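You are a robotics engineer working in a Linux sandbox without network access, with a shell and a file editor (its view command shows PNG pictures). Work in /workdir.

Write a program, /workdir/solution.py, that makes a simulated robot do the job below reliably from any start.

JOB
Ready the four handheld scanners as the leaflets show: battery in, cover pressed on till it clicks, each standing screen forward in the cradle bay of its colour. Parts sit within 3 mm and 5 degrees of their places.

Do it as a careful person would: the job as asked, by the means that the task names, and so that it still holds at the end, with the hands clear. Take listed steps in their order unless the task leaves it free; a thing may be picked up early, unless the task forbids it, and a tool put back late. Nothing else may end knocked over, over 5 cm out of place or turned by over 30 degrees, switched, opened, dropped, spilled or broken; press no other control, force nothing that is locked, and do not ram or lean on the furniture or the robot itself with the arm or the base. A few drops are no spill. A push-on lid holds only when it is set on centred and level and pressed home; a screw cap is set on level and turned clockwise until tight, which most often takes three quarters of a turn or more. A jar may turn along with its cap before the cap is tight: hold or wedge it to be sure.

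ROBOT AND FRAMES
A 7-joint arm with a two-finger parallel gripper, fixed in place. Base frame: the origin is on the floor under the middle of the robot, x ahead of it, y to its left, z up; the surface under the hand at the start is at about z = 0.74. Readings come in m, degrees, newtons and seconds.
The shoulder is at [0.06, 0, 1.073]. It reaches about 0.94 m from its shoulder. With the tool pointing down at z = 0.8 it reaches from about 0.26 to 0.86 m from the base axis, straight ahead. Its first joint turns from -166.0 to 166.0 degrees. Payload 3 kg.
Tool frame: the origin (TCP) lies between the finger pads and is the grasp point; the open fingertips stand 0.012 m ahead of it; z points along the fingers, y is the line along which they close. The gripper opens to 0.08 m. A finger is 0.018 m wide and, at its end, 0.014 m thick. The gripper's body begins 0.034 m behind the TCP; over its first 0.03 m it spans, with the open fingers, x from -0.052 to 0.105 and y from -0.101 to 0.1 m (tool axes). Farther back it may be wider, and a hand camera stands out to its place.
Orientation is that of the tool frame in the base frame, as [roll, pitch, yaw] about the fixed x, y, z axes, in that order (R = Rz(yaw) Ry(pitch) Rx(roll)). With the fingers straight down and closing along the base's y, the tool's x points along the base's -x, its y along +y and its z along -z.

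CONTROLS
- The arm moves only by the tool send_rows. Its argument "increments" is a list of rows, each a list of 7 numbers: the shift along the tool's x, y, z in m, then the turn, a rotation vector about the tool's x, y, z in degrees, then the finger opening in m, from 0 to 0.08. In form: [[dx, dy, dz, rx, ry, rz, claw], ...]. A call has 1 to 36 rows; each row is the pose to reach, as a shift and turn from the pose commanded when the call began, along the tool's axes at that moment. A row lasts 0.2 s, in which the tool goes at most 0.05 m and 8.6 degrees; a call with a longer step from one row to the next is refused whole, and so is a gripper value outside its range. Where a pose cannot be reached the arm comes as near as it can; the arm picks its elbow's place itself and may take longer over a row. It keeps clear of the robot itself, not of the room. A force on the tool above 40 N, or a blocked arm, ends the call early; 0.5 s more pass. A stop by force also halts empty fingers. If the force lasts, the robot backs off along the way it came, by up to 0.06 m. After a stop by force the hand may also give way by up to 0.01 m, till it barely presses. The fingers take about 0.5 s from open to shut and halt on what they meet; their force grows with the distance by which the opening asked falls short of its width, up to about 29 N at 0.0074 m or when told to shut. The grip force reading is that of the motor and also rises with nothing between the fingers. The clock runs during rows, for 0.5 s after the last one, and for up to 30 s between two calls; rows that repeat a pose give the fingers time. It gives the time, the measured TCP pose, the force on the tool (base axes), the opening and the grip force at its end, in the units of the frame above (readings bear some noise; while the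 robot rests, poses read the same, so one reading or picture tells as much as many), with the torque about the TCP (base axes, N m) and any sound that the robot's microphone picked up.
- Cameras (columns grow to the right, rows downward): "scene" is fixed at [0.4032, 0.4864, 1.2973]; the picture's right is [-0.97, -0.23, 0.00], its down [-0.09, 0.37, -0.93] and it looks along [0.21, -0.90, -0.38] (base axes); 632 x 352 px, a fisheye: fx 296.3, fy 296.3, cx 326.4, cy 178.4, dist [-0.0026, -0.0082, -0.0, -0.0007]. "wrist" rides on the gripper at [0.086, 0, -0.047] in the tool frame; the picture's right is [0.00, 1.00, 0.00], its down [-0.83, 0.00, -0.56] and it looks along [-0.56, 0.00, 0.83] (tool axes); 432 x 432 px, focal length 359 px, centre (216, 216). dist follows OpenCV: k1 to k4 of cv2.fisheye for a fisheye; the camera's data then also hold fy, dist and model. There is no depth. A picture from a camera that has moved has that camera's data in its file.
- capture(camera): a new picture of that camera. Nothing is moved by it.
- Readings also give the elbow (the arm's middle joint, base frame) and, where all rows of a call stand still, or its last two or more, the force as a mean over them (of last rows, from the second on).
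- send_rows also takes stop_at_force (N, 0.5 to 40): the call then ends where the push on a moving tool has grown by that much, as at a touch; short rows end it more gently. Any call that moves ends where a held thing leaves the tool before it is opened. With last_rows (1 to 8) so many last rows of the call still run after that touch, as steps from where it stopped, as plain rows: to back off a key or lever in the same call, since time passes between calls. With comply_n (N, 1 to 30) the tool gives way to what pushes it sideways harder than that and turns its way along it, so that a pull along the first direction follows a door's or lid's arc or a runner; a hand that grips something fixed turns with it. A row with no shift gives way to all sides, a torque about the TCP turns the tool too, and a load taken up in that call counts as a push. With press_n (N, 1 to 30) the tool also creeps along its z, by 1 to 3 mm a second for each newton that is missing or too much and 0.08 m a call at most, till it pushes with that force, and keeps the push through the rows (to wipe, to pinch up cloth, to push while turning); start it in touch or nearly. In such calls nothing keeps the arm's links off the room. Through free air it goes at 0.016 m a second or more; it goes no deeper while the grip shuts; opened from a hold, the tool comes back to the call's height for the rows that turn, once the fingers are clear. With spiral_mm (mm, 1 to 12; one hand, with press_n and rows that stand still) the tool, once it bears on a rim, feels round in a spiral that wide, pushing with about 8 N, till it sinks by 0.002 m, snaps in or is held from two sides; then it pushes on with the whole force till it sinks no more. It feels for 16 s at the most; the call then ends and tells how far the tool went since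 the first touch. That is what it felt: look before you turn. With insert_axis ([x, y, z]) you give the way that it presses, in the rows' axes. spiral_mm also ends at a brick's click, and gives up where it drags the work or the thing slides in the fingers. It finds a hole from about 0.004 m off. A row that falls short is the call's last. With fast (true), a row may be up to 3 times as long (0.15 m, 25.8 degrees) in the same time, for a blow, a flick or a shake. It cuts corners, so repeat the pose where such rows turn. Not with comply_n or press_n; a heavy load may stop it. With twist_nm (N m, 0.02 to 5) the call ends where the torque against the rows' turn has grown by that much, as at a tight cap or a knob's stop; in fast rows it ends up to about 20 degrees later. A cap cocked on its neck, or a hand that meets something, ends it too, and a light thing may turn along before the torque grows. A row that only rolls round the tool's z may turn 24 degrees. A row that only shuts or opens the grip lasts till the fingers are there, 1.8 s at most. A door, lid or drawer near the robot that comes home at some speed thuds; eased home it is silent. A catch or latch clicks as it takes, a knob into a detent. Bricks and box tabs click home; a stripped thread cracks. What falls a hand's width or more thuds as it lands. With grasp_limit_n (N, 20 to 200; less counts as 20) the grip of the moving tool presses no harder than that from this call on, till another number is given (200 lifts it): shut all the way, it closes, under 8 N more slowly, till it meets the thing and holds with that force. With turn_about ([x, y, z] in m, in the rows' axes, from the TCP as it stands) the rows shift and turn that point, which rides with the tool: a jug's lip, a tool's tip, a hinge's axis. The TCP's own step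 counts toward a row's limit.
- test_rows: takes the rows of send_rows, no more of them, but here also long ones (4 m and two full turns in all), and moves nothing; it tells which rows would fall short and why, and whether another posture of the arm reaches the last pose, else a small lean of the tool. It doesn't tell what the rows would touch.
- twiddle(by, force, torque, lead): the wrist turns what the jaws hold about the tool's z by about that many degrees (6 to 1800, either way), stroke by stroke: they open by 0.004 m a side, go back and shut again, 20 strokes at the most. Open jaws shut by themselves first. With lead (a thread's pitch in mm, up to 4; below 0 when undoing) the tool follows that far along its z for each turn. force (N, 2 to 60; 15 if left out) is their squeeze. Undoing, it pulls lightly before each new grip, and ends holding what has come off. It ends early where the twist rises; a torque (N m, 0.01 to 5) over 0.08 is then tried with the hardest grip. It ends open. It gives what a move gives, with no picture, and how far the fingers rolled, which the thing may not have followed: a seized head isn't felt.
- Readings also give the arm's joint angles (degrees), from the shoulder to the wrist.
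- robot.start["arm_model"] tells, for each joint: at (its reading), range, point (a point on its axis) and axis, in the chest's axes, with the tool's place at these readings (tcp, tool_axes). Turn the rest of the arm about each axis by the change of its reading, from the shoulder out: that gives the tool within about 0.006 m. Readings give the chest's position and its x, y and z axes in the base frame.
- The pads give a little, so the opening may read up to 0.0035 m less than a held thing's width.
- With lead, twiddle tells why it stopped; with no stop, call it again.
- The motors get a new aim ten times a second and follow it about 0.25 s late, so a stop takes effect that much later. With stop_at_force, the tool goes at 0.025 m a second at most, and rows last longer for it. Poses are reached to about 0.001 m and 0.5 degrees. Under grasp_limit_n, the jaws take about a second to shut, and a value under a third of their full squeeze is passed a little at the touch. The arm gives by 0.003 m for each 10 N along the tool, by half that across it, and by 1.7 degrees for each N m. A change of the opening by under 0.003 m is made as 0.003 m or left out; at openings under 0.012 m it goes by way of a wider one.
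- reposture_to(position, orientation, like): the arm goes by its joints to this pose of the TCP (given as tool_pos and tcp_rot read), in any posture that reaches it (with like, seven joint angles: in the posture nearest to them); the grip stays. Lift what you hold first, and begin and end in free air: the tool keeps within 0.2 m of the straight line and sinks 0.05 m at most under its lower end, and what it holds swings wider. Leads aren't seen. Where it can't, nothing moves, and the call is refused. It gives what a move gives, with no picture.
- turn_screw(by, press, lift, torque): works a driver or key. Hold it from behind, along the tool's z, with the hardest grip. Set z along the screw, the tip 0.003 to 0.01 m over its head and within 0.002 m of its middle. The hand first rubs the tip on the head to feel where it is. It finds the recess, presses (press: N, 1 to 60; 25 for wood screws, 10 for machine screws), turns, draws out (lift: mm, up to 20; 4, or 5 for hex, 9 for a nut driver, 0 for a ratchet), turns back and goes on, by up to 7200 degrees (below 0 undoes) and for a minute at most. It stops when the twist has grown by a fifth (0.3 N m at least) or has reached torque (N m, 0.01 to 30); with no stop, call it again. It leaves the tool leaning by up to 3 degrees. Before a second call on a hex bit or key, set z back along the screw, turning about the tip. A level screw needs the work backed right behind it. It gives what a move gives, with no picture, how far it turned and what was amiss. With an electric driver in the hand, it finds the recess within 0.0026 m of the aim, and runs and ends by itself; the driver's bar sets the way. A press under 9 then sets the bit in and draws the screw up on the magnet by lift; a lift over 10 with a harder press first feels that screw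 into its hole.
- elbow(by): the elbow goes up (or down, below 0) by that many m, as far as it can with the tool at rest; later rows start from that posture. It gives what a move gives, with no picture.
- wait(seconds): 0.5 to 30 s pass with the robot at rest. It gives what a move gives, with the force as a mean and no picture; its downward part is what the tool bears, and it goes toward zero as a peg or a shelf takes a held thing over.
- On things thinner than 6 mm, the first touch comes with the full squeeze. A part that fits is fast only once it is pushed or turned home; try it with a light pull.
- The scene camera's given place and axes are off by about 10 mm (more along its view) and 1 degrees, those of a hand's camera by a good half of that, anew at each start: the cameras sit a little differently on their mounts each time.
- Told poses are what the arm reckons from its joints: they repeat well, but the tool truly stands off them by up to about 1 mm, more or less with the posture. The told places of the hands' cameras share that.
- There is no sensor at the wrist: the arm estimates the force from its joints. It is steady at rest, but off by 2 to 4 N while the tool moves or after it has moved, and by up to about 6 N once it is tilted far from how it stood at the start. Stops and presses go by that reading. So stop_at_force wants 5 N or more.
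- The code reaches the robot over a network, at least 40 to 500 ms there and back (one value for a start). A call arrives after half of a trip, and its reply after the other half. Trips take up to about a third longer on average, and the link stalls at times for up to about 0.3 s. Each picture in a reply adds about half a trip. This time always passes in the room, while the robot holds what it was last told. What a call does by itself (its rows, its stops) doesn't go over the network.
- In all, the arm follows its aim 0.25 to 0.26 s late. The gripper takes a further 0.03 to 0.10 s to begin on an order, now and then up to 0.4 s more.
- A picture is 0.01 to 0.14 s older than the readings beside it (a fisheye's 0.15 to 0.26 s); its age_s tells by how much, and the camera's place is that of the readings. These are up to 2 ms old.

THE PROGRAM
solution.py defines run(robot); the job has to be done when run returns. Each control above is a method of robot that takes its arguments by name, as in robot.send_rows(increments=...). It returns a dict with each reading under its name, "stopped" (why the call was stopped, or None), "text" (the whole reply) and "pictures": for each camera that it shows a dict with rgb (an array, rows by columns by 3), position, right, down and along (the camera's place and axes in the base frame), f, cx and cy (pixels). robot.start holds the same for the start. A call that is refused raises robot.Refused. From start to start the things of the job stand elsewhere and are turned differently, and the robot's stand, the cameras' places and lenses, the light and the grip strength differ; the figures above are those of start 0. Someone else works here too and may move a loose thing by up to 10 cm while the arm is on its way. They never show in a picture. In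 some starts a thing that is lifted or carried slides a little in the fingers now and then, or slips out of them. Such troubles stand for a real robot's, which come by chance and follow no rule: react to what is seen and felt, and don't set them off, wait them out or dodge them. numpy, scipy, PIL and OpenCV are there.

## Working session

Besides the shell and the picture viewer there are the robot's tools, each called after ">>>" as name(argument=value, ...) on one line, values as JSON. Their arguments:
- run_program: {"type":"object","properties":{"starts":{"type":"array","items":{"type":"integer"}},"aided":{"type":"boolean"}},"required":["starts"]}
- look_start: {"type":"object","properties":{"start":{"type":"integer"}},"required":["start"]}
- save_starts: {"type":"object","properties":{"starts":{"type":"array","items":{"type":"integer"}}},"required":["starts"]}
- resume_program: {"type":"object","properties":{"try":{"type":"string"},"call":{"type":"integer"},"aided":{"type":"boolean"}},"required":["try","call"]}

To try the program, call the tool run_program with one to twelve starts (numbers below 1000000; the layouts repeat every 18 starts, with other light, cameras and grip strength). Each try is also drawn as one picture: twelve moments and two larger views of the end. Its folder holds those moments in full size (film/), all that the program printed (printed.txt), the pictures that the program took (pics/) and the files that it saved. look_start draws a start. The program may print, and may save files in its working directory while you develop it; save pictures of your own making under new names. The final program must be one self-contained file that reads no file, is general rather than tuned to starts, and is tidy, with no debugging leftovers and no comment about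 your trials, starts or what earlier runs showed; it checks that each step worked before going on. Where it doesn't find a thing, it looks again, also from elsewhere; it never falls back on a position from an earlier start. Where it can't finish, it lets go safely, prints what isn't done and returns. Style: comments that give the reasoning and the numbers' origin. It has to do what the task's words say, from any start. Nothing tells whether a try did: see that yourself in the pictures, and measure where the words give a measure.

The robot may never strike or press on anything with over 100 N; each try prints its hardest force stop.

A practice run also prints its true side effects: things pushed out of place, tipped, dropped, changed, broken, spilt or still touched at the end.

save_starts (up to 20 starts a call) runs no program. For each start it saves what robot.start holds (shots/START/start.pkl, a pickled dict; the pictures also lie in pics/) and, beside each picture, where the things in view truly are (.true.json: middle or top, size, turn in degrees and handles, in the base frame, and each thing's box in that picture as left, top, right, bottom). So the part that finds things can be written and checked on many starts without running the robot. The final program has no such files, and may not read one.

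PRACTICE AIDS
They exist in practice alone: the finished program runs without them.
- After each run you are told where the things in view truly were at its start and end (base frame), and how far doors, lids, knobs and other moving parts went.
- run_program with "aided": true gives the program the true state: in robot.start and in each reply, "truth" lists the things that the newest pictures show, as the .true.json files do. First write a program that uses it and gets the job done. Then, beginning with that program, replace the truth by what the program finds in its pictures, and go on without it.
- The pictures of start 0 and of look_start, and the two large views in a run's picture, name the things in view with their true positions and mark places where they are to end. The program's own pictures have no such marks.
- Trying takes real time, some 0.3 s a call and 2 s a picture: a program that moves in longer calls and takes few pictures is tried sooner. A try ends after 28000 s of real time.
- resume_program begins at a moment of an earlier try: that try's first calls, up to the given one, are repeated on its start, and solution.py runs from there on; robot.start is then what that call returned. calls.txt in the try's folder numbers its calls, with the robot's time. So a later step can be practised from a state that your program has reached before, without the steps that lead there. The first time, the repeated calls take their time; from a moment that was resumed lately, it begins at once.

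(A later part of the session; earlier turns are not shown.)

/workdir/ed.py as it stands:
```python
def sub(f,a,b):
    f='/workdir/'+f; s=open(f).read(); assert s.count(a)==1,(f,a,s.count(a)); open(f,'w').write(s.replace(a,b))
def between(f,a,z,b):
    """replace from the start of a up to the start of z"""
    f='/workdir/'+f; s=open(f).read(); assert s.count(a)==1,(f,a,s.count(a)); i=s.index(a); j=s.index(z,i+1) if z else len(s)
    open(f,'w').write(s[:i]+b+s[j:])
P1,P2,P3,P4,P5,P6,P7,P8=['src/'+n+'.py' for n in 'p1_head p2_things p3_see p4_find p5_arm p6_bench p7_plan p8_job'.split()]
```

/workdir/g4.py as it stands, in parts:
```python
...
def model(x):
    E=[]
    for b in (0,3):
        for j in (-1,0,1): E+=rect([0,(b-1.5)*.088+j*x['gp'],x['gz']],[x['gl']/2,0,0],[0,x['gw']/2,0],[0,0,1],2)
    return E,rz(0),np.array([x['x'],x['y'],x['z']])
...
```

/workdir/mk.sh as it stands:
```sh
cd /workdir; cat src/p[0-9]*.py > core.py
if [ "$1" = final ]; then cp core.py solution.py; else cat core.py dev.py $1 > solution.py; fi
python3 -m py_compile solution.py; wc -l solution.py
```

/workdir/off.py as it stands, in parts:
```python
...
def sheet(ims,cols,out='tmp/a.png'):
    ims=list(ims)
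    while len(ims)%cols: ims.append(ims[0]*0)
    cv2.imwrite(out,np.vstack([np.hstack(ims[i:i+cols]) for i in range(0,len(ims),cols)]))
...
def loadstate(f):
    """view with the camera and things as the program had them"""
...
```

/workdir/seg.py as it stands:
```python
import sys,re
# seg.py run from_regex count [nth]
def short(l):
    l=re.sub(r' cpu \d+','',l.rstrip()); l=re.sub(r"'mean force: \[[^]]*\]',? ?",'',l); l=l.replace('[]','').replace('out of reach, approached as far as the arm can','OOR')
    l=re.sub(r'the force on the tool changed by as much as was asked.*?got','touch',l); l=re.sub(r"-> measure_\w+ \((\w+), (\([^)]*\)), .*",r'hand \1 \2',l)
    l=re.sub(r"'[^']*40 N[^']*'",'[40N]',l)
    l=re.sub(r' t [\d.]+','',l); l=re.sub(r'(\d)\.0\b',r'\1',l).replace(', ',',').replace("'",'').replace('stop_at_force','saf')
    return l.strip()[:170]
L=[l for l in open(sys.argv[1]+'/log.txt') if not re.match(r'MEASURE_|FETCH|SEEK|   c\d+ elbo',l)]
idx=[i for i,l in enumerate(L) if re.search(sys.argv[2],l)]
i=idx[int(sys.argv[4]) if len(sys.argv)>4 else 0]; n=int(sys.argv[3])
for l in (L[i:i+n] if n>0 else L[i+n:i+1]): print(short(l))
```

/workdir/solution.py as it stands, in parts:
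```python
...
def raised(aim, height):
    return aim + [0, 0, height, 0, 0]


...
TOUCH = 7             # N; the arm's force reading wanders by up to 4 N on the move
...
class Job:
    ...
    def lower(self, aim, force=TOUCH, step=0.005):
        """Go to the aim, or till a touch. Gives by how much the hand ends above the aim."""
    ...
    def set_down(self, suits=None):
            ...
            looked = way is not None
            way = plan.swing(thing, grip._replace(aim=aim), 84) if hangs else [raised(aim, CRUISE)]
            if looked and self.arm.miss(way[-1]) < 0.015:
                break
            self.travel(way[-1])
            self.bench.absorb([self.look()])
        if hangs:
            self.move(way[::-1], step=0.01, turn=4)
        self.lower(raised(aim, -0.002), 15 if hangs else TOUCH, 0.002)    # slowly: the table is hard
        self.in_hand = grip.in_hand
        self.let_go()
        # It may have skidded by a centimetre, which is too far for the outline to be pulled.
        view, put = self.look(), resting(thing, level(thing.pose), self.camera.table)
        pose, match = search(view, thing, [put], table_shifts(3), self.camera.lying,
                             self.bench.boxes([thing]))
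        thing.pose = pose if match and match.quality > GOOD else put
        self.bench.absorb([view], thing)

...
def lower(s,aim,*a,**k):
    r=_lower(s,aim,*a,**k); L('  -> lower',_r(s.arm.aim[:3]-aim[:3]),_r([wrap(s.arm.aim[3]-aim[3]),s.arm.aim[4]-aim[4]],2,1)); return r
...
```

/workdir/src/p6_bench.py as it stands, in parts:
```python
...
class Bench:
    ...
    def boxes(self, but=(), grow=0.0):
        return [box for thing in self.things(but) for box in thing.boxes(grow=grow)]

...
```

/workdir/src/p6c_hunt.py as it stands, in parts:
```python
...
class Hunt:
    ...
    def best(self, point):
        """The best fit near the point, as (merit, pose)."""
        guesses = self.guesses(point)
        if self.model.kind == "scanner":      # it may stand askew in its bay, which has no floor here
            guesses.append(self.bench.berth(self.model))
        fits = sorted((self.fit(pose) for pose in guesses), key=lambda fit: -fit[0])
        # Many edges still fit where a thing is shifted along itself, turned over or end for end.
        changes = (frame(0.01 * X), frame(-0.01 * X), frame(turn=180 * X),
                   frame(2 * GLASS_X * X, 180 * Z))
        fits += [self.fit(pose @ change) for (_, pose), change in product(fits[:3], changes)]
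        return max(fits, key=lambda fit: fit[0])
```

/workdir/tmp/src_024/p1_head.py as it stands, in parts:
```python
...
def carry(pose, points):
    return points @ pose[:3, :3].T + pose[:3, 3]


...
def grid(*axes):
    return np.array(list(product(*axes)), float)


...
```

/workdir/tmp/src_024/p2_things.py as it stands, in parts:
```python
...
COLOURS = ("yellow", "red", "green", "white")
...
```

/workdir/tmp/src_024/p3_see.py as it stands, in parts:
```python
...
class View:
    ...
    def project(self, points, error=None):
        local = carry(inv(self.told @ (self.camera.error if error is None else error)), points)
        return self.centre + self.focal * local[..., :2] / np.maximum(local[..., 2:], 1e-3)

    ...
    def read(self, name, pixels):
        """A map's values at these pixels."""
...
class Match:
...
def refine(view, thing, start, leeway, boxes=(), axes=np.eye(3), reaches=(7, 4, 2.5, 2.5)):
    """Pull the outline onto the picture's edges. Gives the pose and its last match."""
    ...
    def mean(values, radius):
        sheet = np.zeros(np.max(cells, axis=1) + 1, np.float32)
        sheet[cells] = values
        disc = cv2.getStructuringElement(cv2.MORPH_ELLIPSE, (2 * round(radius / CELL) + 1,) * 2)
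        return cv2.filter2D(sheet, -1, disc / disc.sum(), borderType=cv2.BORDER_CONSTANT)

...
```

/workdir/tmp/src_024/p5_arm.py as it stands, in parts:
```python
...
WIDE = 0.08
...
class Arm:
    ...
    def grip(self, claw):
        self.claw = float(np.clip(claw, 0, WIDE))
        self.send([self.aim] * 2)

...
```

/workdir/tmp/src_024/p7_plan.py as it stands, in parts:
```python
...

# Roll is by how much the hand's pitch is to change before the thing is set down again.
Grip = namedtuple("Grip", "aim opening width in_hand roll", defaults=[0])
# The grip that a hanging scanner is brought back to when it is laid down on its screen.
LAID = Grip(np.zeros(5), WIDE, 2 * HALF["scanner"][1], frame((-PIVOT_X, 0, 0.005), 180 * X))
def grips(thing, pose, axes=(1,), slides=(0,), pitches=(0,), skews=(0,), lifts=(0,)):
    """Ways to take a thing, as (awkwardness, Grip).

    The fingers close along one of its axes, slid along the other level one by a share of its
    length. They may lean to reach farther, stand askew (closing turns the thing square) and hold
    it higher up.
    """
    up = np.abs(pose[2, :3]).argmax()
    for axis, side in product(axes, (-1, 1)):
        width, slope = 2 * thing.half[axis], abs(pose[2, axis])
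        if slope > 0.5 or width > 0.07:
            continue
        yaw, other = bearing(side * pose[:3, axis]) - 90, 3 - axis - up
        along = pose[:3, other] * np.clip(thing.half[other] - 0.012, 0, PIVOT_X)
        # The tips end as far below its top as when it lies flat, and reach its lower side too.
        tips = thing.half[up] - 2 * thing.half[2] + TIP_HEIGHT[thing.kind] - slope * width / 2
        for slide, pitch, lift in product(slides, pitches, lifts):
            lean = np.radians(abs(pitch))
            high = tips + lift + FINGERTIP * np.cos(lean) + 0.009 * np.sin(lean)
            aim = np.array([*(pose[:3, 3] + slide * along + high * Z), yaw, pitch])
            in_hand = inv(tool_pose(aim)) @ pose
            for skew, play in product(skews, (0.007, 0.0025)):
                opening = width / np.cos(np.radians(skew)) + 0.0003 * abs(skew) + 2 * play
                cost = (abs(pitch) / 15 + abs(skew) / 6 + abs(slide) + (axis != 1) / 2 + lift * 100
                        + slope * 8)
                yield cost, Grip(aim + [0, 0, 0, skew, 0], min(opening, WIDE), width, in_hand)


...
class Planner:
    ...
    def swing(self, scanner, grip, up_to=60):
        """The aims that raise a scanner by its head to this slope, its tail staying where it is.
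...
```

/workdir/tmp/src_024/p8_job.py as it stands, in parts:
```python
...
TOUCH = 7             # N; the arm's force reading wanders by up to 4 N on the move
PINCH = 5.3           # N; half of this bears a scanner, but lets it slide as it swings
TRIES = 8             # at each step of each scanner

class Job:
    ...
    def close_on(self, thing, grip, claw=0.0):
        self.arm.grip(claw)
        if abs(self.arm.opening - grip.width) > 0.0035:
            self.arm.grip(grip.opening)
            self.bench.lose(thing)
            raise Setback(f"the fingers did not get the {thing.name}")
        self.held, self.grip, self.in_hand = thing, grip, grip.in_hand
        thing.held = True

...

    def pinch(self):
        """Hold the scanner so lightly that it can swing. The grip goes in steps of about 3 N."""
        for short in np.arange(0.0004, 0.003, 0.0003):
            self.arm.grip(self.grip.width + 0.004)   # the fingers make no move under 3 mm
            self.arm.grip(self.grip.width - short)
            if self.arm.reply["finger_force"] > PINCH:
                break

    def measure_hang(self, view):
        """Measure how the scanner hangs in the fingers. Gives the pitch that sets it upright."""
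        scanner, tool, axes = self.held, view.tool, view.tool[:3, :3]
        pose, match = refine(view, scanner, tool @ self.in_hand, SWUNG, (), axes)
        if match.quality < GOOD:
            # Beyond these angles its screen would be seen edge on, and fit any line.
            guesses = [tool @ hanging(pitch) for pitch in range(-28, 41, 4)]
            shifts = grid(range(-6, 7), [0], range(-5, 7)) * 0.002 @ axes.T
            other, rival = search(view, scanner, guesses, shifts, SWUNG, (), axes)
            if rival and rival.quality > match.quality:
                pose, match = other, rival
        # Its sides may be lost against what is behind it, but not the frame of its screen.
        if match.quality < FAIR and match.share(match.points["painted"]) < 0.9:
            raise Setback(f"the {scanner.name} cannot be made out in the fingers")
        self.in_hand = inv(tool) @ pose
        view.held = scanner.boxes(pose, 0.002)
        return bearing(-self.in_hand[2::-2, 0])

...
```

```bash
cd /workdir; python3 seg.py runs/024_start30 'CALIBRATE' 24 0 | cut -c1-170; grep -h -e '-> calibrate' runs/02[0-4]_*/log.txt | sed 's/.*calibrate//' | sort -u | cut -c1-75 | head -50; grep -H -e '-> calibrate' runs/*_start30/log.txt
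```

```text
CALIBRATE
c26 send 24  [536.5,16.2,885] F [1.6,1.2,-1] o 0.08 0 q [18,8,-18,140,21,36,62]
c27 send 2  [536.4,16.5,885.1] F [1.6,1.1,-1] o 0.08 0 q [18,8,-18,140,21,36,62]
LOOK v010 c28
c29 send 13  [463.2,36.1,880.5] F [0.4,-1.1,-0.5] o 0.08 0 q [17,-3,-19,161,-52,7,68]
LOOK v011 c30
c31 send 11  [569.6,11.8,871.1] F [-0.1,0.4,-1.2] o 0.08 0.1 q [23,27,-23,112,10,71,-8]
LOOK v012 c32
c33 send 13  [532.7,2.1,857.1] F [1.9,0.6,-1.1] o 0.08 0.1 q [17,11,-16,143,5,27,-65]
LOOK v013 c34
c35 send 10  [533.7,29.7,922.1] F [2.5,0.1,-2.1] o 0.08 0.1 q [25,2,-16,141,-38,42,-62]
LOOK v014 c36
c37 send 13  [562.5,2.4,882.1] F [0.6,-0.4,-1.3] o 0.08 0 q [10,11,-9,137,3,32,-163]
LOOK v015 c38
-> calibrate (([-0.2,2.1,-11.8],[-0.6,0.3,-0.9]),(0.7403194252975722))
c39 send 24  [674.1,41.3,1066.5] F [0.2,0.3,-1.4] o 0.08 0 q [24,21,-25,91,8,82,-5]
c40 send 2  [674.1,41.4,1066.6] F [0.2,0.2,-1.5] o 0.08 0 q [24,21,-24,91,8,82,-5]
LOOK v016 c41
-> get_bearings ([cover],([780.4,50.5,740.3],[0,0,0.7]),{yellow: 0.132,red: 0.044,green: -0.044,white: -0.132})
c42 send 22  [244.9,319.8,1019.3] F [2,0.2,-0.4] o 0.08 0 q [59,-14,1,139,0,77,0]
LOOK v017 c43
c44 send 7  [343.5,237.7,1020.4] F [1,0.8,-0.6] o 0.08 0.1 q [48,-14,-8,139,-2,77,2]
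LOOK v018 c45
c46 send 7  [407.9,126.6,1019.9] F [1.7,0.8,0.6] o 0.08 0 q [37,-14,-16,139,-4,77,3]
 (([-0.1, -0.7, 6.2], [0.6, -0.0, -0.2]), (0.7410359373722779))
 (([-0.2, 2.1, -11.8], [-0.6, 0.3, -0.9]), (0.7403194252975722))
 (([-0.4, -1.8, -3.9], [0.4, 0.4, 0.1]), (0.7409276607064558))
 (([-0.4, 0.7, 4.7], [0.0, 0.0, -0.4]), (0.7407732501854448))
 (([-0.6, 5.0, 0.6], [0.1, -0.0, 0.3]), (0.741455528438222))
 (([-0.8, 1.0, 0.8], [0.7, -0.6, -0.5]), (0.7402609559948338))
 (([-1.0, -2.0, -2.8], [-0.5, 0.2, 0.1]), (0.7404495958982789))
 (([-1.0, 0.2, 8.7], [-0.7, 0.2, 0.3]), (0.7411324874289825))
 (([-1.3, 6.1, -18.1], [0.5, -0.0, 0.1]), (0.7408212103423079))
 (([-1.4, 2.4, -1.5], [0.1, -0.0, -0.4]), (0.7410241296266709))
 (([-1.5, 1.7, 13.1], [0.3, 0.6, -0.5]), (0.74057723184402))
 (([-1.7, -0.7, 4.1], [0.2, 0.1, -0.3]), (0.7409325607380186))
 (([-1.9, -0.8, 4.5], [0.2, 0.1, -0.4]), (0.7403262400923751))
 (([-1.9, 3.1, -0.7], [0.4, 0.0, -0.2]), (0.7415762651720677))
 (([-2.0, -0.9, 4.7], [0.2, 0.1, -0.5]), (0.7403384353038768))
 (([-2.0, 5.4, -4.4], [-0.4, -0.5, 0.1]), (0.7411362288694068))
 (([-2.1, 3.2, -0.8], [0.4, 0.0, -0.1]), (0.7416514884139265))
 (([-2.3, -3.5, 0.1], [0.1, -0.2, 0.1]), (0.7407979122364491))
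 (([-2.5, -5.8, 12.0], [0.1, 0.5, -0.0]), (0.7410128971023288))
 (([-3.5, 1.0, 1.3], [0.2, -0.9, 0.8]), (0.7415233518315423))
 (([-3.7, -0.1, 5.1], [-0.7, 0.4, -1.2]), (0.7407006280383576))
 (([-4.4, 1.4, -7.8], [-0.9, 0.1, 0.2]), (0.7408058585226986))
 (([-4.6, -0.9, -3.2], [-0.2, -0.0, -0.4]), (0.7409358598667015))
 (([-5.0, -1.4, -3.8], [-0.4, 0.1, -0.5]), (0.7416261388074771))
 (([-5.1, 1.3, -7.9], [-1.0, 0.3, -0.1]), (0.740864145751058))
 (([-5.6, -1.9, -3.2], [-0.5, 0.2, -0.4]), (0.7409786630348024))
 (([-6.2, -5.5, -2.7], [-0.3, -0.7, -0.6]), (0.7400529255037034))
 (([0.0, -5.1, 4.1], [-0.7, 0.2, 0.1]), (0.740984209092348))
 (([0.4, 0.6, 1.6], [-0.0, 0.1, -0.4]), (0.740177981222106))
 (([0.7, 3.8, 8.9], [-0.6, -0.4, 0.3]), (0.7401741782014185))
 (([0.9, -4.1, -10.3], [-0.0, -0.3, -0.6]), (0.7408153063157514))
 (([0.9, 1.5, -5.7], [0.3, -0.9, 0.5]), (0.741843747719865))
 (([1.5, -2.6, 10.8], [0.6, 0.1, -0.5]), (0.7409697266148796))
 (([2.1, -1.3, 7.5], [-0.1, 0.0, -0.1]), (0.7412546280241925))
 (([2.1, 0.7, 7.8], [-0.3, 0.6, -1.0]), (0.7406109148369093))
 (([2.6, 1.8, -0.7], [0.4, 0.8, -0.6]), (0.7401406601287791))
 (([3.2, -2.6, -17.0], [-0.4, 0.2, -0.4]), (0.7404486103882121))
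 (([3.8, -2.0, 13.9], [0.3, -0.5, -0.3]), (0.7411424405514241))
 (([4.0, -2.2, -17.3], [-0.3, -0.1, -0.2]), (0.7407572733263771))
 (([4.0, -7.5, 8.6], [-0.5, -0.4, -0.2]), (0.7393113023874842))
 (([4.2, 2.1, -1.4], [-0.3, 0.4, -0.2]), (0.7408682897133047))
 (([4.4, 3.3, 4.7], [-0.5, -0.2, 0.1]), (0.7413827268201508))
 (([5.4, -5.7, -7.6], [-0.6, 0.2, 0.4]), (0.7410805747825813))
 (([5.7, -2.5, 11.9], [0.1, 0.4, -0.3]), (0.7413858562886462))
runs/024_start30/log.txt:  -> calibrate (([-0.2, 2.1, -11.8], [-0.6, 0.3, -0.9]), (0.7403194252975722))
```

```bash
cd /workdir; cat > tmp/cal.py <<'E'
exec(open('/workdir/off.py').read())
import warnings; warnings.simplefilter('ignore')
def offsets(r,verbose=False):
    """per view: level offset of freshly fitted flat scanners from the truth"""
    out=[]
    for f in sorted(glob.glob(r+'/v*.pkl')):
        v,b=loadstate(f)
        if b.camera.doubt>0.002 or not v.truth: continue
        for s in b.scanners:
            if s.lost or s.docked or v.heldname==s.name: continue
            t=[t for t in v.truth if s.colour+' hand' in t['name']]
            if not t or t[0]['tilt']>1 or np.linalg.norm(s.pose[:3,3]-t[0]['centre'])>0.01: continue
            p,m=refine(v,s,s.pose,b.camera.lying,b.boxes([s]))
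            if m.seen>0.9 and m.quality>0.55:
                d=(p[:3,3]-t[0]['centre'])*1000; out.append((v.name,s.colour,np.linalg.norm(v.eye-p[:3,3]),m.quality,*d))
    return out
if __name__=='__main__':
  for r in sys.argv[1:]:
    o=offsets(r)
    if len(sys.argv)==2:
        for x in o: print(x[0],x[1],np.round(x[2:],2))
    d=np.array([x[2:] for x in o]); e=np.hypot(d[:,2],d[:,3])
    print(r,len(o),'rms %.1f max %.1f  q med %.2f min %.2f'%(np.sqrt((e**2).mean()),e.max(),np.median(d[:,1]),d[:,1].min()))
E
python3 tmp/cal.py runs/024_start30 | head -50; python3 tmp/cal.py runs/024_*
```

```text
v016 red [ 0.42  0.99 -1.21 -1.13 -0.89]
v016 white [ 0.4   0.99 -0.1  -0.47 -0.96]
v019 white [0.44 0.99 0.85 2.53 1.32]
v020 yellow [0.39 0.94 1.59 1.34 0.3 ]
v020 white [ 0.45  0.76 -0.57  2.91  0.43]
v025 yellow [0.15 0.58 0.23 0.25 0.72]
v029 red [ 0.16  0.58 -0.77 -0.33  0.59]
v030 red [ 0.38  0.89  0.38 -2.55 -0.21]
v030 white [ 0.41  0.99  1.45 -1.3   1.39]
v031 red [ 0.38  0.96  0.53  0.41 -0.19]
v031 white [0.38 0.96 1.7  0.28 0.45]
v032 red [ 0.38  0.87 -1.11  0.82  0.43]
v032 white [ 0.35  0.79 -0.07  1.02  0.01]
v033 red [ 0.38  0.95 -2.7  -1.18  0.37]
v033 white [ 0.39  0.96 -0.42 -0.39  1.79]
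v044 green [ 0.19  0.9  -0.32  0.78  0.44]
v051 white [ 0.19  0.88 -1.25 -0.59  0.83]
v053 yellow [ 0.38  0.64  0.38 -1.84  0.13]
v053 white [ 0.37  0.9  -1.89 -0.45 -0.02]
v054 yellow [0.38 0.68 1.34 0.14 0.44]
v054 red [ 0.46  0.89 -1.23  1.81 -0.32]
v055 yellow [ 0.38  0.68 -0.21  1.18  0.27]
v056 yellow [ 0.38  0.63 -1.15 -0.42  0.9 ]
v056 white [ 0.37  0.79 -3.81  0.44  0.32]
v084 green [ 0.18  0.93 -1.3   0.35 -0.17]
v086 green [ 0.18  0.94 -0.94  0.22  0.  ]
v087 white [ 0.17  0.91 -1.03 -0.07 -0.02]
v089 white [ 0.17  0.91  0.07 -0.47  0.16]
v090 yellow [ 0.2   0.93  1.4  -0.84  0.83]
v094 red [ 0.2   0.93 -0.74  0.8  -0.14]
v098 green [ 0.2   0.98 -0.9   0.74  0.53]
v107 green [ 0.2   0.99 -0.5   0.53  0.09]
v116 green [ 0.2   0.97 -1.25  0.75  0.19]
v121 white [ 0.2   1.   -0.48  0.08  0.27]
runs/024_start30 34 rms 1.7 max 3.8  q med 0.92 min 0.58
runs/024_start0 63 rms 1.0 max 1.8  q med 0.94 min 0.59
runs/024_start17 36 rms 2.0 max 3.6  q med 0.94 min 0.62
runs/024_start19 20 rms 0.9 max 1.5  q med 0.94 min 0.65
runs/024_start20 25 rms 1.4 max 2.6  q med 0.88 min 0.57
runs/024_start22 16 rms 1.5 max 2.6  q med 0.95 min 0.63
runs/024_start29 20 rms 1.7 max 2.6  q med 0.92 min 0.76
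runs/024_start3 28 rms 1.1 max 2.0  q med 0.91 min 0.73
runs/024_start30 34 rms 1.7 max 3.8  q med 0.92 min 0.58
runs/024_start31 36 rms 4.2 max 22.2  q med 0.94 min 0.56
runs/024_start32 30 rms 1.8 max 2.7  q med 0.97 min 0.55
```

```bash
cd /workdir; cat > tmp/e.py <<'E'
exec(open('/workdir/ed.py').read())
sub(P7,'''# Roll is by how much the hand's pitch is to change before the thing is set down again.
Grip = namedtuple("Grip", "aim opening width in_hand roll", defaults=[0])
''','''# Skew is by how much the fingers stand askew to the thing. Roll is by how much the hand's pitch is
# to change before the thing is set down again.
Grip = namedtuple("Grip", "aim opening width in_hand skew roll", defaults=[0, 0])
''')
sub(P7,'''    length. They may lean to reach farther, stand askew (closing turns the thing square) and hold
    it higher up.
''','''    length. They may lean to reach farther, stand askew to get past a neighbour, and hold it
    higher up.
''')
sub(P7,'''                yield cost, Grip(aim + [0, 0, 0, skew, 0], min(opening, WIDE), width, in_hand)
''','''                yield cost, Grip(aim + [0, 0, 0, skew, 0], min(opening, WIDE), width, in_hand, skew)
''')
sub(P8,'''        if abs(self.arm.opening - grip.width) > 0.0035:
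''','''        # A thing that is taken askew may stay so; the 18 mm pads then read 0.5 mm more a degree.
        if not -0.0035 < self.arm.opening - grip.width < 0.0035 + 0.0005 * abs(grip.skew):
''')
between(P8,'    def pinch(self):','    def measure_hang','''    def pinch(self):
        """Hold the scanner so lightly that it can swing. The grip goes in steps of 3 to 6 N."""
        short = 0.0004
        for _ in range(9):
            self.arm.grip(self.grip.width + 0.004)   # the fingers make no move under 3 mm
            self.arm.grip(self.grip.width - short)
            force = self.arm.reply["finger_force"]
            if PINCH[0] < force < PINCH[1]:
                break
            short += 0.0003 if force < PINCH[1] else -0.0002

''')
sub(P8,'PINCH = 5.3           # N; half of this bears a scanner, but lets it slide as it swings\n','PINCH = (5.3, 10)     # N; with less a scanner slides as it swings, with more it may not swing\n')
E
python3 tmp/e.py; awk 'length>100{print FILENAME": "FNR": "length}' src/*.py
```

```text
src/p6c_hunt.py: 126: 102
src/p8_job.py: 265: 101
```

```bash
cd /workdir; cat > tmp/e.py <<'E'
exec(open('/workdir/ed.py').read())
PH='src/p6c_hunt.py'
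sub(PH,'''        if self.model.kind == "scanner":      # it may stand askew in its bay, which has no floor here
''','''        if self.model.kind == "scanner":      # it may stand askew in its bay, which the map lacks
''')
sub(P8,'''        self.lower(raised(aim, -0.002), 15 if hangs else TOUCH, 0.002)    # slowly: the table is hard
''','''        # Slowly, for the table is hard and a stop takes a quarter of a second.
        self.lower(raised(aim, -0.002), 15 if hangs else TOUCH, 0.002)
''')
E
python3 tmp/e.py; sh mk.sh final; awk 'length>100{print FILENAME": "FNR": "length}' solution.py; cat > tmp/unused.py <<'E'
import ast,re,collections
s=open('/workdir/solution.py').read(); t=ast.parse(s)
names=set()
for n in ast.walk(t):
    if isinstance(n,(ast.FunctionDef,ast.ClassDef)): names.add(n.name)
    elif isinstance(n,ast.Name) and isinstance(n.ctx,ast.Store): names.add(n.id)
    elif isinstance(n,ast.Attribute) and isinstance(n.ctx,ast.Store): names.add(n.attr)
    elif isinstance(n,ast.alias): names.add(n.asname or n.name)
    elif isinstance(n,ast.arg): names.add(n.arg)
loads=collections.Counter([n.id for n in ast.walk(t) if isinstance(n,ast.Name) and isinstance(n.ctx,ast.Load)]+[n.attr for n in ast.walk(t) if isinstance(n,ast.Attribute) and isinstance(n.ctx,ast.Load)])
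print([n for n in names if not loads[n]])
for f in ast.walk(t):
    if isinstance(f,ast.FunctionDef):
        st={n.id for n in ast.walk(f) if isinstance(n,ast.Name) and isinstance(n.ctx,ast.Store)}|{a.arg for a in f.args.args}
        ld={n.id for n in ast.walk(f) if isinstance(n,ast.Name) and isinstance(n.ctx,ast.Load)}
        u=st-ld-{'_','self'}
        if u: print(f.name,u)
E
python3 tmp/unused.py
```

```text
2000 solution.py
['__init__', '_', 'run']
```

```bash
cd /workdir; sh mk.sh; cp -r src tmp/src_025
```

```text
2080 solution.py
```

>>> run_program(starts=[48,49,50,51,52,53,54,55,56,57,58,59])

```text
start 48: the program ran to its end; ended at 509 s after 310 calls; force stops 0; side effects: none; picture: runs/025_start48/film.png
truly, at the start (base frame, m): yellow handheld scanner middle [0.534, 0.012, 0.752], turned -97.0 degrees; blue battery middle [0.677, 0.298, 0.748], turned -150.0 degrees; red handheld scanner middle [0.625, 0.179, 0.752], turned 89.0 degrees; blue battery middle [0.562, 0.351, 0.748], turned 7.0 degrees; green handheld scanner middle [0.743, -0.188, 0.752], turned 72.0 degrees; blue battery middle [0.64, 0.439, 0.748], turned -160.0 degrees; white handheld scanner middle [0.616, 0.098, 0.752], turned 91.0 degrees; blue battery middle [0.79, 0.343, 0.748], turned 51.0 degrees; black battery cover middle [0.534, -0.344, 0.746], turned -25.0 degrees; black battery cover middle [0.574, -0.237, 0.746], turned -36.0 degrees; black battery cover middle [0.398, -0.028, 0.746], turned 69.0 degrees; black battery cover middle [0.676, -0.335, 0.746], turned -21.0 degrees
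truly, at the end (base frame, m): yellow handheld scanner middle [0.781, 0.182, 0.831], turned 90.0 degrees; red handheld scanner middle [0.78, 0.093, 0.831], turned 90.0 degrees; green handheld scanner middle [0.78, 0.005, 0.831], turned 90.0 degrees; white handheld scanner middle [0.78, -0.083, 0.831], turned 90.0 degrees; black battery cover middle [0.799, 0.182, 0.835], turned -90.0 degrees
Setback: the fingers did not get the battery.

start 49: the program ran to its end; ended at 532 s after 310 calls; force stops 0; side effects: none; picture: runs/025_start49/film.png
truly, at the start (base frame, m): yellow handheld scanner middle [0.607, -0.045, 0.752], turned 101.0 degrees; blue battery middle [0.631, 0.213, 0.748], turned 86.0 degrees; red handheld scanner middle [0.604, 0.06, 0.752], turned 78.0 degrees; blue battery middle [0.777, 0.335, 0.748], turned -85.0 degrees; green handheld scanner middle [0.614, -0.157, 0.752], turned 105.0 degrees; blue battery middle [0.771, 0.242, 0.748], turned -34.0 degrees; white handheld scanner middle [0.42, 0.177, 0.752], turned -42.0 degrees; blue battery middle [0.581, 0.39, 0.748], turned 62.0 degrees; black battery cover middle [0.628, -0.313, 0.746], turned -102.0 degrees; black battery cover middle [0.478, -0.288, 0.746], turned 22.0 degrees; black battery cover middle [0.759, -0.265, 0.746], turned 106.0 degrees; black battery cover middle [0.784, -0.379, 0.746], turned -18.0 degrees
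truly, at the end (base frame, m): yellow handheld scanner middle [0.78, 0.131, 0.831], turned 90.0 degrees; red handheld scanner middle [0.78, 0.043, 0.831], turned 90.0 degrees; green handheld scanner middle [0.78, -0.044, 0.831], turned 90.0 degrees; white handheld scanner middle [0.78, -0.133, 0.831], turned 90.0 degrees

start 50: the program ran to its end; ended at 559 s after 298 calls; force stops 0; side effects: none; picture: runs/025_start50/film.png
truly, at the start (base frame, m): yellow handheld scanner middle [0.599, 0.031, 0.752], turned 105.0 degrees; blue battery middle [0.744, 0.352, 0.748], turned -104.0 degrees; red handheld scanner middle [0.442, 0.282, 0.752], turned 51.0 degrees; blue battery middle [0.742, 0.474, 0.748], turned 20.0 degrees; green handheld scanner middle [0.423, -0.005, 0.752], turned 73.0 degrees; blue battery middle [0.645, 0.401, 0.748], turned 179.0 degrees; white handheld scanner middle [0.617, 0.257, 0.752], turned 150.0 degrees; blue battery middle [0.515, 0.52, 0.748], turned 106.0 degrees; black battery cover middle [0.445, -0.202, 0.746], turned 107.0 degrees; black battery cover middle [0.533, -0.215, 0.746], turned 11.0 degrees; black battery cover middle [0.639, -0.106, 0.746], turned 91.0 degrees; black battery cover middle [0.67, -0.198, 0.746], turned 135.0 degrees
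truly, at the end (base frame, m): yellow handheld scanner middle [0.78, 0.231, 0.831], turned 90.0 degrees; red handheld scanner middle [0.78, 0.143, 0.831], turned 90.0 degrees; green handheld scanner middle [0.781, 0.055, 0.831], turned 90.0 degrees; white handheld scanner middle [0.78, -0.033, 0.831], turned 90.0 degrees; black battery cover middle [0.798, 0.231, 0.835], turned 90.0 degrees; black battery cover middle [0.799, 0.055, 0.835], turned 90.0 degrees; black battery cover middle [0.798, -0.032, 0.835], turned 90.0 degrees

start 51: the program ran to its end; ended at 573 s after 310 calls; force stops 0; side effects: none; picture: runs/025_start51/film.png
truly, at the start (base frame, m): yellow handheld scanner middle [0.602, 0.044, 0.752], turned 90.0 degrees; blue battery middle [0.65, 0.417, 0.748], turned -157.0 degrees; red handheld scanner middle [0.55, 0.276, 0.752], turned -126.0 degrees; blue battery middle [0.679, 0.201, 0.748], turned 179.0 degrees; green handheld scanner middle [0.597, -0.039, 0.752], turned 91.0 degrees; blue battery middle [0.408, 0.328, 0.748], turned -112.0 degrees; white handheld scanner middle [0.558, 0.122, 0.752], turned -87.0 degrees; blue battery middle [0.518, 0.529, 0.748], turned 19.0 degrees; black battery cover middle [0.668, -0.312, 0.746], turned -99.0 degrees; black battery cover middle [0.382, -0.159, 0.746], turned 178.0 degrees; black battery cover middle [0.46, -0.043, 0.746], turned 173.0 degrees; black battery cover middle [0.725, -0.216, 0.746], turned -111.0 degrees
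truly, at the end (base frame, m): yellow handheld scanner middle [0.78, 0.232, 0.831], turned 90.0 degrees; red handheld scanner middle [0.78, 0.143, 0.831], turned 90.0 degrees; green handheld scanner middle [0.78, 0.055, 0.831], turned 91.0 degrees; white handheld scanner middle [0.78, -0.032, 0.831], turned 90.0 degrees; black battery cover middle [0.798, 0.232, 0.835], turned -90.0 degrees
Setback: the fingers did not get the battery.

start 52: the program ran to its end; ended at 548 s after 337 calls; force stops 0; side effects: none; picture: runs/025_start52/film.png
truly, at the start (base frame, m): yellow handheld scanner middle [0.521, 0.365, 0.752], turned -51.0 degrees; blue battery middle [0.233, 0.622, 0.748], turned -7.0 degrees; red handheld scanner middle [0.38, 0.605, 0.752], turned 111.0 degrees; blue battery middle [0.305, 0.466, 0.748], turned 166.0 degrees; green handheld scanner middle [0.545, 0.222, 0.752], turned -48.0 degrees; blue battery middle [0.353, 0.728, 0.748], turned -103.0 degrees; white handheld scanner middle [0.436, 0.473, 0.752], turned 133.0 degrees; blue battery middle [0.276, 0.803, 0.748], turned 9.0 degrees; black battery cover middle [0.768, 0.133, 0.746], turned -143.0 degrees; black battery cover middle [0.685, 0.262, 0.746], turned -51.0 degrees; black battery cover middle [0.728, 0.327, 0.746], turned 41.0 degrees; black battery cover middle [0.79, 0.24, 0.746], turned -89.0 degrees
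truly, at the end (base frame, m): yellow handheld scanner middle [0.53, 0.645, 0.831], turned 135.0 degrees; red handheld scanner middle [0.592, 0.582, 0.831], turned 135.0 degrees; green handheld scanner middle [0.654, 0.52, 0.831], turned 135.0 degrees; white handheld scanner middle [0.716, 0.458, 0.831], turned 135.0 degrees; black battery cover middle [0.605, 0.595, 0.835], turned -45.0 degrees; black battery cover middle [0.543, 0.658, 0.835], turned 135.0 degrees; black battery cover middle [0.667, 0.534, 0.835], turned 135.0 degrees; black battery cover middle [0.729, 0.471, 0.835], turned -45.0 degrees

start 53: the program ran to its end; ended at 673 s after 328 calls; force stops 0; side effects: none; picture: runs/025_start53/film.png
truly, at the start (base frame, m): yellow handheld scanner middle [0.628, -0.091, 0.752], turned 94.0 degrees; blue battery middle [0.47, -0.019, 0.748], turned 44.0 degrees; red handheld scanner middle [0.5, 0.166, 0.752], turned -11.0 degrees; blue battery middle [0.403, 0.186, 0.748], turned 178.0 degrees; green handheld scanner middle [0.628, -0.23, 0.752], turned 44.0 degrees; blue battery middle [0.65, 0.141, 0.748], turned -173.0 degrees; white handheld scanner middle [0.625, 0.008, 0.752], turned 85.0 degrees; blue battery middle [0.612, 0.35, 0.748], turned 101.0 degrees; black battery cover middle [0.67, -0.485, 0.746], turned 30.0 degrees; black battery cover middle [0.451, -0.169, 0.746], turned -80.0 degrees; black battery cover middle [0.474, -0.394, 0.746], turned -13.0 degrees; black battery cover middle [0.609, -0.358, 0.746], turned 68.0 degrees
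truly, at the end (base frame, m): yellow handheld scanner middle [0.78, 0.082, 0.831], turned 90.0 degrees; red handheld scanner middle [0.78, -0.006, 0.831], turned 90.0 degrees; green handheld scanner middle [0.781, -0.093, 0.831], turned 90.0 degrees; white handheld scanner middle [0.78, -0.182, 0.831], turned 90.0 degrees; black battery cover middle [0.799, -0.182, 0.835], turned 90.0 degrees
Setback: the battery slipped out of the fingers.
Setback: the battery slipped out of the fingers.
Setback: the green scanner slipped out of the fingers.

start 54: the program ran to its end; ended at 509 s after 295 calls; force stops 0; side effects: none; picture: runs/025_start54/film.png
truly, at the start (base frame, m): yellow handheld scanner middle [0.513, 0.062, 0.752], turned -88.0 degrees; blue battery middle [0.507, 0.487, 0.748], turned -6.0 degrees; red handheld scanner middle [0.691, 0.319, 0.752], turned 150.0 degrees; blue battery middle [0.664, 0.45, 0.748], turned 92.0 degrees; green handheld scanner middle [0.628, -0.019, 0.752], turned 87.0 degrees; blue battery middle [0.47, 0.343, 0.748], turned 150.0 degrees; white handheld scanner middle [0.586, 0.15, 0.752], turned 84.0 degrees; blue battery middle [0.574, 0.396, 0.748], turned 175.0 degrees; black battery cover middle [0.429, -0.211, 0.746], turned 28.0 degrees; black battery cover middle [0.609, -0.221, 0.746], turned -104.0 degrees; black battery cover middle [0.557, -0.125, 0.746], turned -132.0 degrees; black battery cover middle [0.767, -0.279, 0.746], turned -38.0 degrees
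truly, at the end (base frame, m): yellow handheld scanner middle [0.781, 0.231, 0.831], turned 90.0 degrees; red handheld scanner middle [0.781, 0.143, 0.831], turned 90.0 degrees; green handheld scanner middle [0.78, 0.055, 0.831], turned 90.0 degrees; white handheld scanner middle [0.781, -0.033, 0.831], turned 90.0 degrees; black battery cover middle [0.799, 0.231, 0.835], turned -90.0 degrees; black battery cover middle [0.799, -0.033, 0.835], turned -90.0 degrees

start 55: the program ran to its end; ended at 595 s after 335 calls; force stops 0; side effects: none; picture: runs/025_start55/film.png
truly, at the start (base frame, m): yellow handheld scanner middle [0.593, -0.097, 0.752], turned 91.0 degrees; blue battery middle [0.479, 0.349, 0.748], turned -165.0 degrees; red handheld scanner middle [0.65, 0.147, 0.752], turned -98.0 degrees; blue battery middle [0.473, 0.1, 0.748], turned 12.0 degrees; green handheld scanner middle [0.567, -0.213, 0.752], turned 103.0 degrees; blue battery middle [0.795, 0.23, 0.748], turned -29.0 degrees; white handheld scanner middle [0.53, -0.009, 0.752], turned -81.0 degrees; blue battery middle [0.626, 0.383, 0.748], turned -124.0 degrees; black battery cover middle [0.592, -0.48, 0.746], turned 96.0 degrees; black battery cover middle [0.533, -0.371, 0.746], turned -6.0 degrees; black battery cover middle [0.731, -0.318, 0.746], turned -152.0 degrees; black battery cover middle [0.715, -0.501, 0.746], turned -47.0 degrees
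truly, at the end (base frame, m): yellow handheld scanner middle [0.781, 0.082, 0.831], turned 90.0 degrees; red handheld scanner middle [0.781, -0.007, 0.831], turned 90.0 degrees; green handheld scanner middle [0.78, -0.095, 0.831], turned 90.0 degrees; white handheld scanner middle [0.779, -0.182, 0.831], turned 90.0 degrees
Setback: the fingers did not get the cover.

start 56: the program ran to its end; ended at 543 s after 315 calls; force stops 0; side effects: none; picture: runs/025_start56/film.png
truly, at the start (base frame, m): yellow handheld scanner middle [0.327, 0.386, 0.752], turned -168.0 degrees; blue battery middle [0.126, 0.795, 0.748], turned 146.0 degrees; red handheld scanner middle [0.237, 0.565, 0.752], turned 146.0 degrees; blue battery middle [0.059, 0.701, 0.748], turned -145.0 degrees; green handheld scanner middle [0.455, 0.229, 0.752], turned 93.0 degrees; blue battery middle [0.193, 0.686, 0.748], turned -146.0 degrees; white handheld scanner middle [0.36, 0.658, 0.752], turned 54.0 degrees; blue battery middle [0.214, 0.765, 0.748], turned 69.0 degrees; black battery cover middle [0.657, 0.374, 0.746], turned 133.0 degrees; black battery cover middle [0.745, 0.207, 0.746], turned 129.0 degrees; black battery cover middle [0.567, 0.471, 0.746], turned 26.0 degrees; black battery cover middle [0.732, 0.33, 0.746], turned 74.0 degrees
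truly, at the end (base frame, m): yellow handheld scanner middle [0.459, 0.715, 0.831], turned 135.0 degrees; red handheld scanner middle [0.521, 0.653, 0.831], turned 135.0 degrees; green handheld scanner middle [0.583, 0.59, 0.831], turned 135.0 degrees; white handheld scanner middle [0.645, 0.528, 0.831], turned 135.0 degrees; black battery cover middle [0.472, 0.728, 0.835], turned 135.0 degrees
Setback: the battery is no longer where it was.
Setback: the fingers did not get the battery.

start 57: the program ran to its end; ended at 490 s after 294 calls; force stops 0; side effects: none; picture: runs/025_start57/film.png
truly, at the start (base frame, m): blue battery middle [0.728, 0.393, 0.748], turned -173.0 degrees; red handheld scanner middle [0.449, 0.383, 0.752], turned 112.0 degrees; blue battery middle [0.715, 0.524, 0.748], turned 150.0 degrees; green handheld scanner middle [0.636, 0.008, 0.752], turned 90.0 degrees; blue battery middle [0.513, 0.521, 0.748], turned 179.0 degrees; white handheld scanner middle [0.608, 0.127, 0.752], turned -2.0 degrees; blue battery middle [0.566, 0.336, 0.748], turned 1.0 degrees; black battery cover middle [0.679, -0.091, 0.746], turned 153.0 degrees; black battery cover middle [0.686, -0.288, 0.746], turned 13.0 degrees; black battery cover middle [0.503, 0.046, 0.746], turned 136.0 degrees; black battery cover middle [0.775, -0.167, 0.746], turned -91.0 degrees
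truly, at the end (base frame, m): yellow handheld scanner middle [0.781, 0.281, 0.831], turned 90.0 degrees; red handheld scanner middle [0.78, 0.193, 0.831], turned 90.0 degrees; green handheld scanner middle [0.781, 0.106, 0.831], turned 90.0 degrees; white handheld scanner middle [0.78, 0.019, 0.831], turned 91.0 degrees; black battery cover middle [0.799, 0.193, 0.835], turned 90.0 degrees; black battery cover middle [0.799, 0.281, 0.835], turned 90.0 degrees

start 58: the program ran to its end; ended at 527 s after 318 calls; force stops 0; side effects: none; picture: runs/025_start58/film.png
truly, at the start (base frame, m): yellow handheld scanner middle [0.543, 0.414, 0.752], turned 112.0 degrees; blue battery middle [0.346, 0.575, 0.748], turned -80.0 degrees; red handheld scanner middle [0.38, 0.738, 0.752], turned -25.0 degrees; blue battery middle [0.288, 0.424, 0.748], turned 160.0 degrees; green handheld scanner middle [0.713, 0.323, 0.752], turned 124.0 degrees; blue battery middle [0.252, 0.654, 0.748], turned 156.0 degrees; white handheld scanner middle [0.433, 0.524, 0.752], turned 151.0 degrees; blue battery middle [0.167, 0.725, 0.748], turned 19.0 degrees; black battery cover middle [0.421, 0.234, 0.746], turned 88.0 degrees; black battery cover middle [0.646, 0.21, 0.746], turned 45.0 degrees; black battery cover middle [0.372, 0.326, 0.746], turned 45.0 degrees; black battery cover middle [0.816, 0.16, 0.746], turned 56.0 degrees
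truly, at the end (base frame, m): yellow handheld scanner middle [0.494, 0.681, 0.831], turned 135.0 degrees; red handheld scanner middle [0.556, 0.619, 0.831], turned 135.0 degrees; green handheld scanner middle [0.618, 0.557, 0.831], turned 135.0 degrees; white handheld scanner middle [0.68, 0.494, 0.831], turned 135.0 degrees
Setback: the fingers did not get the battery.

start 59: the program ran to its end; ended at 594 s after 325 calls; force stops 0; side effects: none; picture: runs/025_start59/film.png
truly, at the start (base frame, m): yellow handheld scanner middle [0.416, 0.431, 0.752], turned 143.0 degrees; blue battery middle [0.251, 0.611, 0.748], turned 151.0 degrees; red handheld scanner middle [0.332, 0.577, 0.752], turned -52.0 degrees; blue battery middle [0.088, 0.685, 0.748], turned -177.0 degrees; green handheld scanner middle [0.62, 0.398, 0.752], turned -64.0 degrees; blue battery middle [0.217, 0.818, 0.748], turned 85.0 degrees; white handheld scanner middle [0.407, 0.54, 0.752], turned 135.0 degrees; blue battery middle [0.311, 0.706, 0.748], turned -34.0 degrees; black battery cover middle [0.713, 0.318, 0.746], turned 54.0 degrees; black battery cover middle [0.799, 0.244, 0.746], turned 133.0 degrees; black battery cover middle [0.805, 0.394, 0.746], turned -130.0 degrees; black battery cover middle [0.618, 0.129, 0.746], turned -15.0 degrees
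truly, at the end (base frame, m): yellow handheld scanner middle [0.457, 0.716, 0.831], turned 135.0 degrees; red handheld scanner middle [0.521, 0.653, 0.831], turned 135.0 degrees; green handheld scanner middle [0.584, 0.591, 0.831], turned 135.0 degrees; white handheld scanner middle [0.646, 0.529, 0.831], turned 135.0 degrees; black battery cover middle [0.534, 0.667, 0.835], turned -45.0 degrees; black battery cover middle [0.597, 0.604, 0.835], turned -45.0 degrees; black battery cover middle [0.659, 0.542, 0.835], turned -45.0 degrees; black battery cover middle [0.47, 0.729, 0.835], turned -45.0 degrees
Setback: the cover is no longer where it was.
```

```bash
cd /workdir; cat > tmp/batt.py <<'E'
exec(open('/workdir/off.py').read())
import re
ims=[]
for r in sys.argv[1:]:
    ls=open(r+'/log.txt').read().split('\n'); last={}
    for i,l in enumerate(ls):
        m=re.match(r'CHECK_SEAT (\w+) scanner (battery|cover)',l)
        if m: last[m.group(2),m.group(1)]=ls[i+1].split()[1]
    for c in COLOURS:
        v,b=loadstate(r+'/'+last['battery',c]+'.pkl'); s=[s for s in b.scanners if s.colour==c][0]
        pts=carry(s.pose,grid(np.linspace(-.035,.035,120),np.linspace(-.045,.05,160),[0.021])[:,[1,0,2]])
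        im=v.read('rgb',v.project(pts)).reshape(120,160,3)[::-1,:,::-1]; im=np.ascontiguousarray(np.clip(im*1.5,0,255).astype(np.uint8))
        cv2.putText(im,r[-2:],(2,12),0,.4,(255,255,255),1); ims.append(im)
    print(r,'snaps',open(r+'/log.txt').read().count('snap'),'sounds',set(re.findall(r"heard: ([^']*)",open(r+'/log.txt').read())))
sheet(ims,8)
E
python3 tmp/batt.py runs/025_*; python3 tmp/brief.py runs/025_* | cut -c1-220
```

```text
runs/025_start48 snaps 4 sounds {'snap'}
runs/025_start49 snaps 4 sounds {'snap'}
runs/025_start50 snaps 4 sounds {'snap'}
runs/025_start51 snaps 4 sounds {'snap'}
runs/025_start52 snaps 4 sounds {'snap'}
runs/025_start53 snaps 4 sounds {'snap'}
runs/025_start54 snaps 4 sounds {'snap'}
runs/025_start55 snaps 4 sounds {'snap'}
runs/025_start56 snaps 4 sounds {'snap'}
runs/025_start57 snaps 4 sounds {'snap'}
runs/025_start58 snaps 4 sounds {'snap'}
runs/025_start59 snaps 4 sounds {'snap'}
== runs/025_start48

SETBACK the fingers did not get the battery 
  shift battery [r0.80 t-65 p10 w38] [r0.54 t-45 p0 w38] 
  shift green scanner [r0.66 t-2 p0 w55]
max |q3| 56 q2 (-26, 77)
== runs/025_start49

  shift battery [r0.75 t-52 p18 w58] [r0.58 t45 p0 w38] 
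  shift cover [r0.74 t38 p10 w46] [r0.54 t45 p0 w46] 
  shift cover [r0.82 t9 p10 w66] [r0.54 t90 p0 w46] 
  shift white scanner [r0.40 t22 p0 w55]
max |q3| 65 q2 (-26, 75)
== runs/025_start50

  shift battery [r0.83 t-15 p18 w58] [r0.50 t90 p0 w38] 
  shift green scanner [r0.36 t-16 p0 w55]
max |q3| 53 q2 (-27, 72)
== runs/025_start51

SETBACK the fingers did not get the battery 
  shift yellow scanner [r0.59 t-4 p0 w55]
max |q3| 61 q2 (-25, 64)
== runs/025_start52

  shift battery [r0.83 t25 p18 w38] [r0.54 t45 p0 w38] 
  shift yellow scanner [r0.59 t1 p0 w55] 
  shift green scanner [r0.54 t18 p0 w55]
max |q3| 42 q2 (-27, 75)
== runs/025_start53

SETBACK the battery slipped out of the fingers  (repeated)
  shift red scanner [r0.47 t59 p0 w55] 
SETBACK the green scanner slipped out of the fingers
max |q3| 68 q2 (-36, 70)
== runs/025_start54

  shift cover [r0.76 t-16 p10 w66] [r0.54 t90 p0 w46] 
  shift red scanner [r0.71 t34 p0 w55]
max |q3| 68 q2 (-25, 66)
== runs/025_start55

  shift battery [r0.77 t-47 p10 w58] [r0.54 t45 p0 w38] 
  shift cover [r0.74 t143 p10 w46] [r0.54 t135 p0 w46] 
  shift cover [r0.82 t-9 p10 w66] 
SETBACK the fingers did not get the cover 
  shift red scanner [r0.61 t-23 p0 w55]
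max |q3| 36 q2 (-24, 78)
== runs/025_start56

SETBACK the battery is no longer where it was 
SETBACK the fingers did not get the battery 
  shift battery [r0.80 t-30 p10 w38] [r0.54 t0 p0 w38] 
  shift cover [r0.69 t-18 p10 w66] [r0.62 t90 p0 w46] 
  shift white scanner [r0.73 t77 p0 w55]
max |q3| 77 q2 (-24, 70)
== runs/025_start57

  shift battery [r0.84 t21 p18 w38] [r0.54 t-0 p0 w38] 
  shift green scanner [r0.60 t-1 p0 w55] 
  shift white scanner [r0.56 t74 p0 w55]
max |q3| 44 q2 (-26, 76)
== runs/025_start58

  shift red scanner [r0.78 t-2 p0 w55] [r0.64 t-53 p0 w38] 
SETBACK the fingers did not get the battery
max |q3| 43 q2 (-24, 69)
== runs/025_start59

  shift battery [r0.83 t6 p18 w58] [r0.54 t91 p0 w38] 
SETBACK the cover is no longer where it was 
  shift cover [r0.83 t24 p18 w66] [r0.54 t-45 p0 w46] 
  shift yellow scanner [r0.53 t4 p0 w55] 
  shift red scanner [r0.59 t-28 p0 w55] 
  shift green scanner [r0.66 t-9 p0 w55]
max |q3| 45 q2 (-26, 74)
```

View /workdir/tmp/a.png

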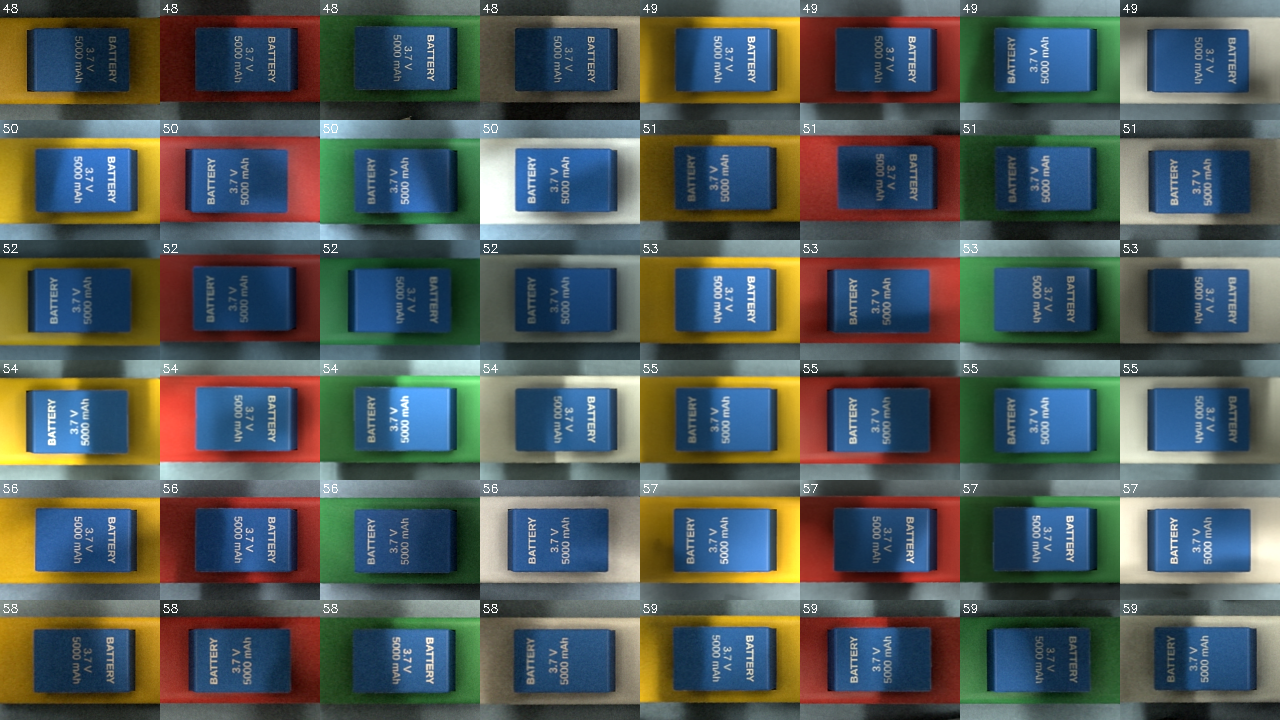

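```bash
cd /workdir; ls -t pics | head -30; ls runs | grep -E '^00[1-3]' ; ls runs/001_start0 runs/002_start0 2>/dev/null | head -60; ls tmp/*.png
```

```text
002_start1
003_start0
tmp/a.png
tmp/b.png
tmp/c.png
tmp/cc10.png
tmp/cc5.png
tmp/cc7.png
tmp/cc9.png
tmp/s0.png
tmp/s1.png
tmp/w0.png
tmp/w1.png
```

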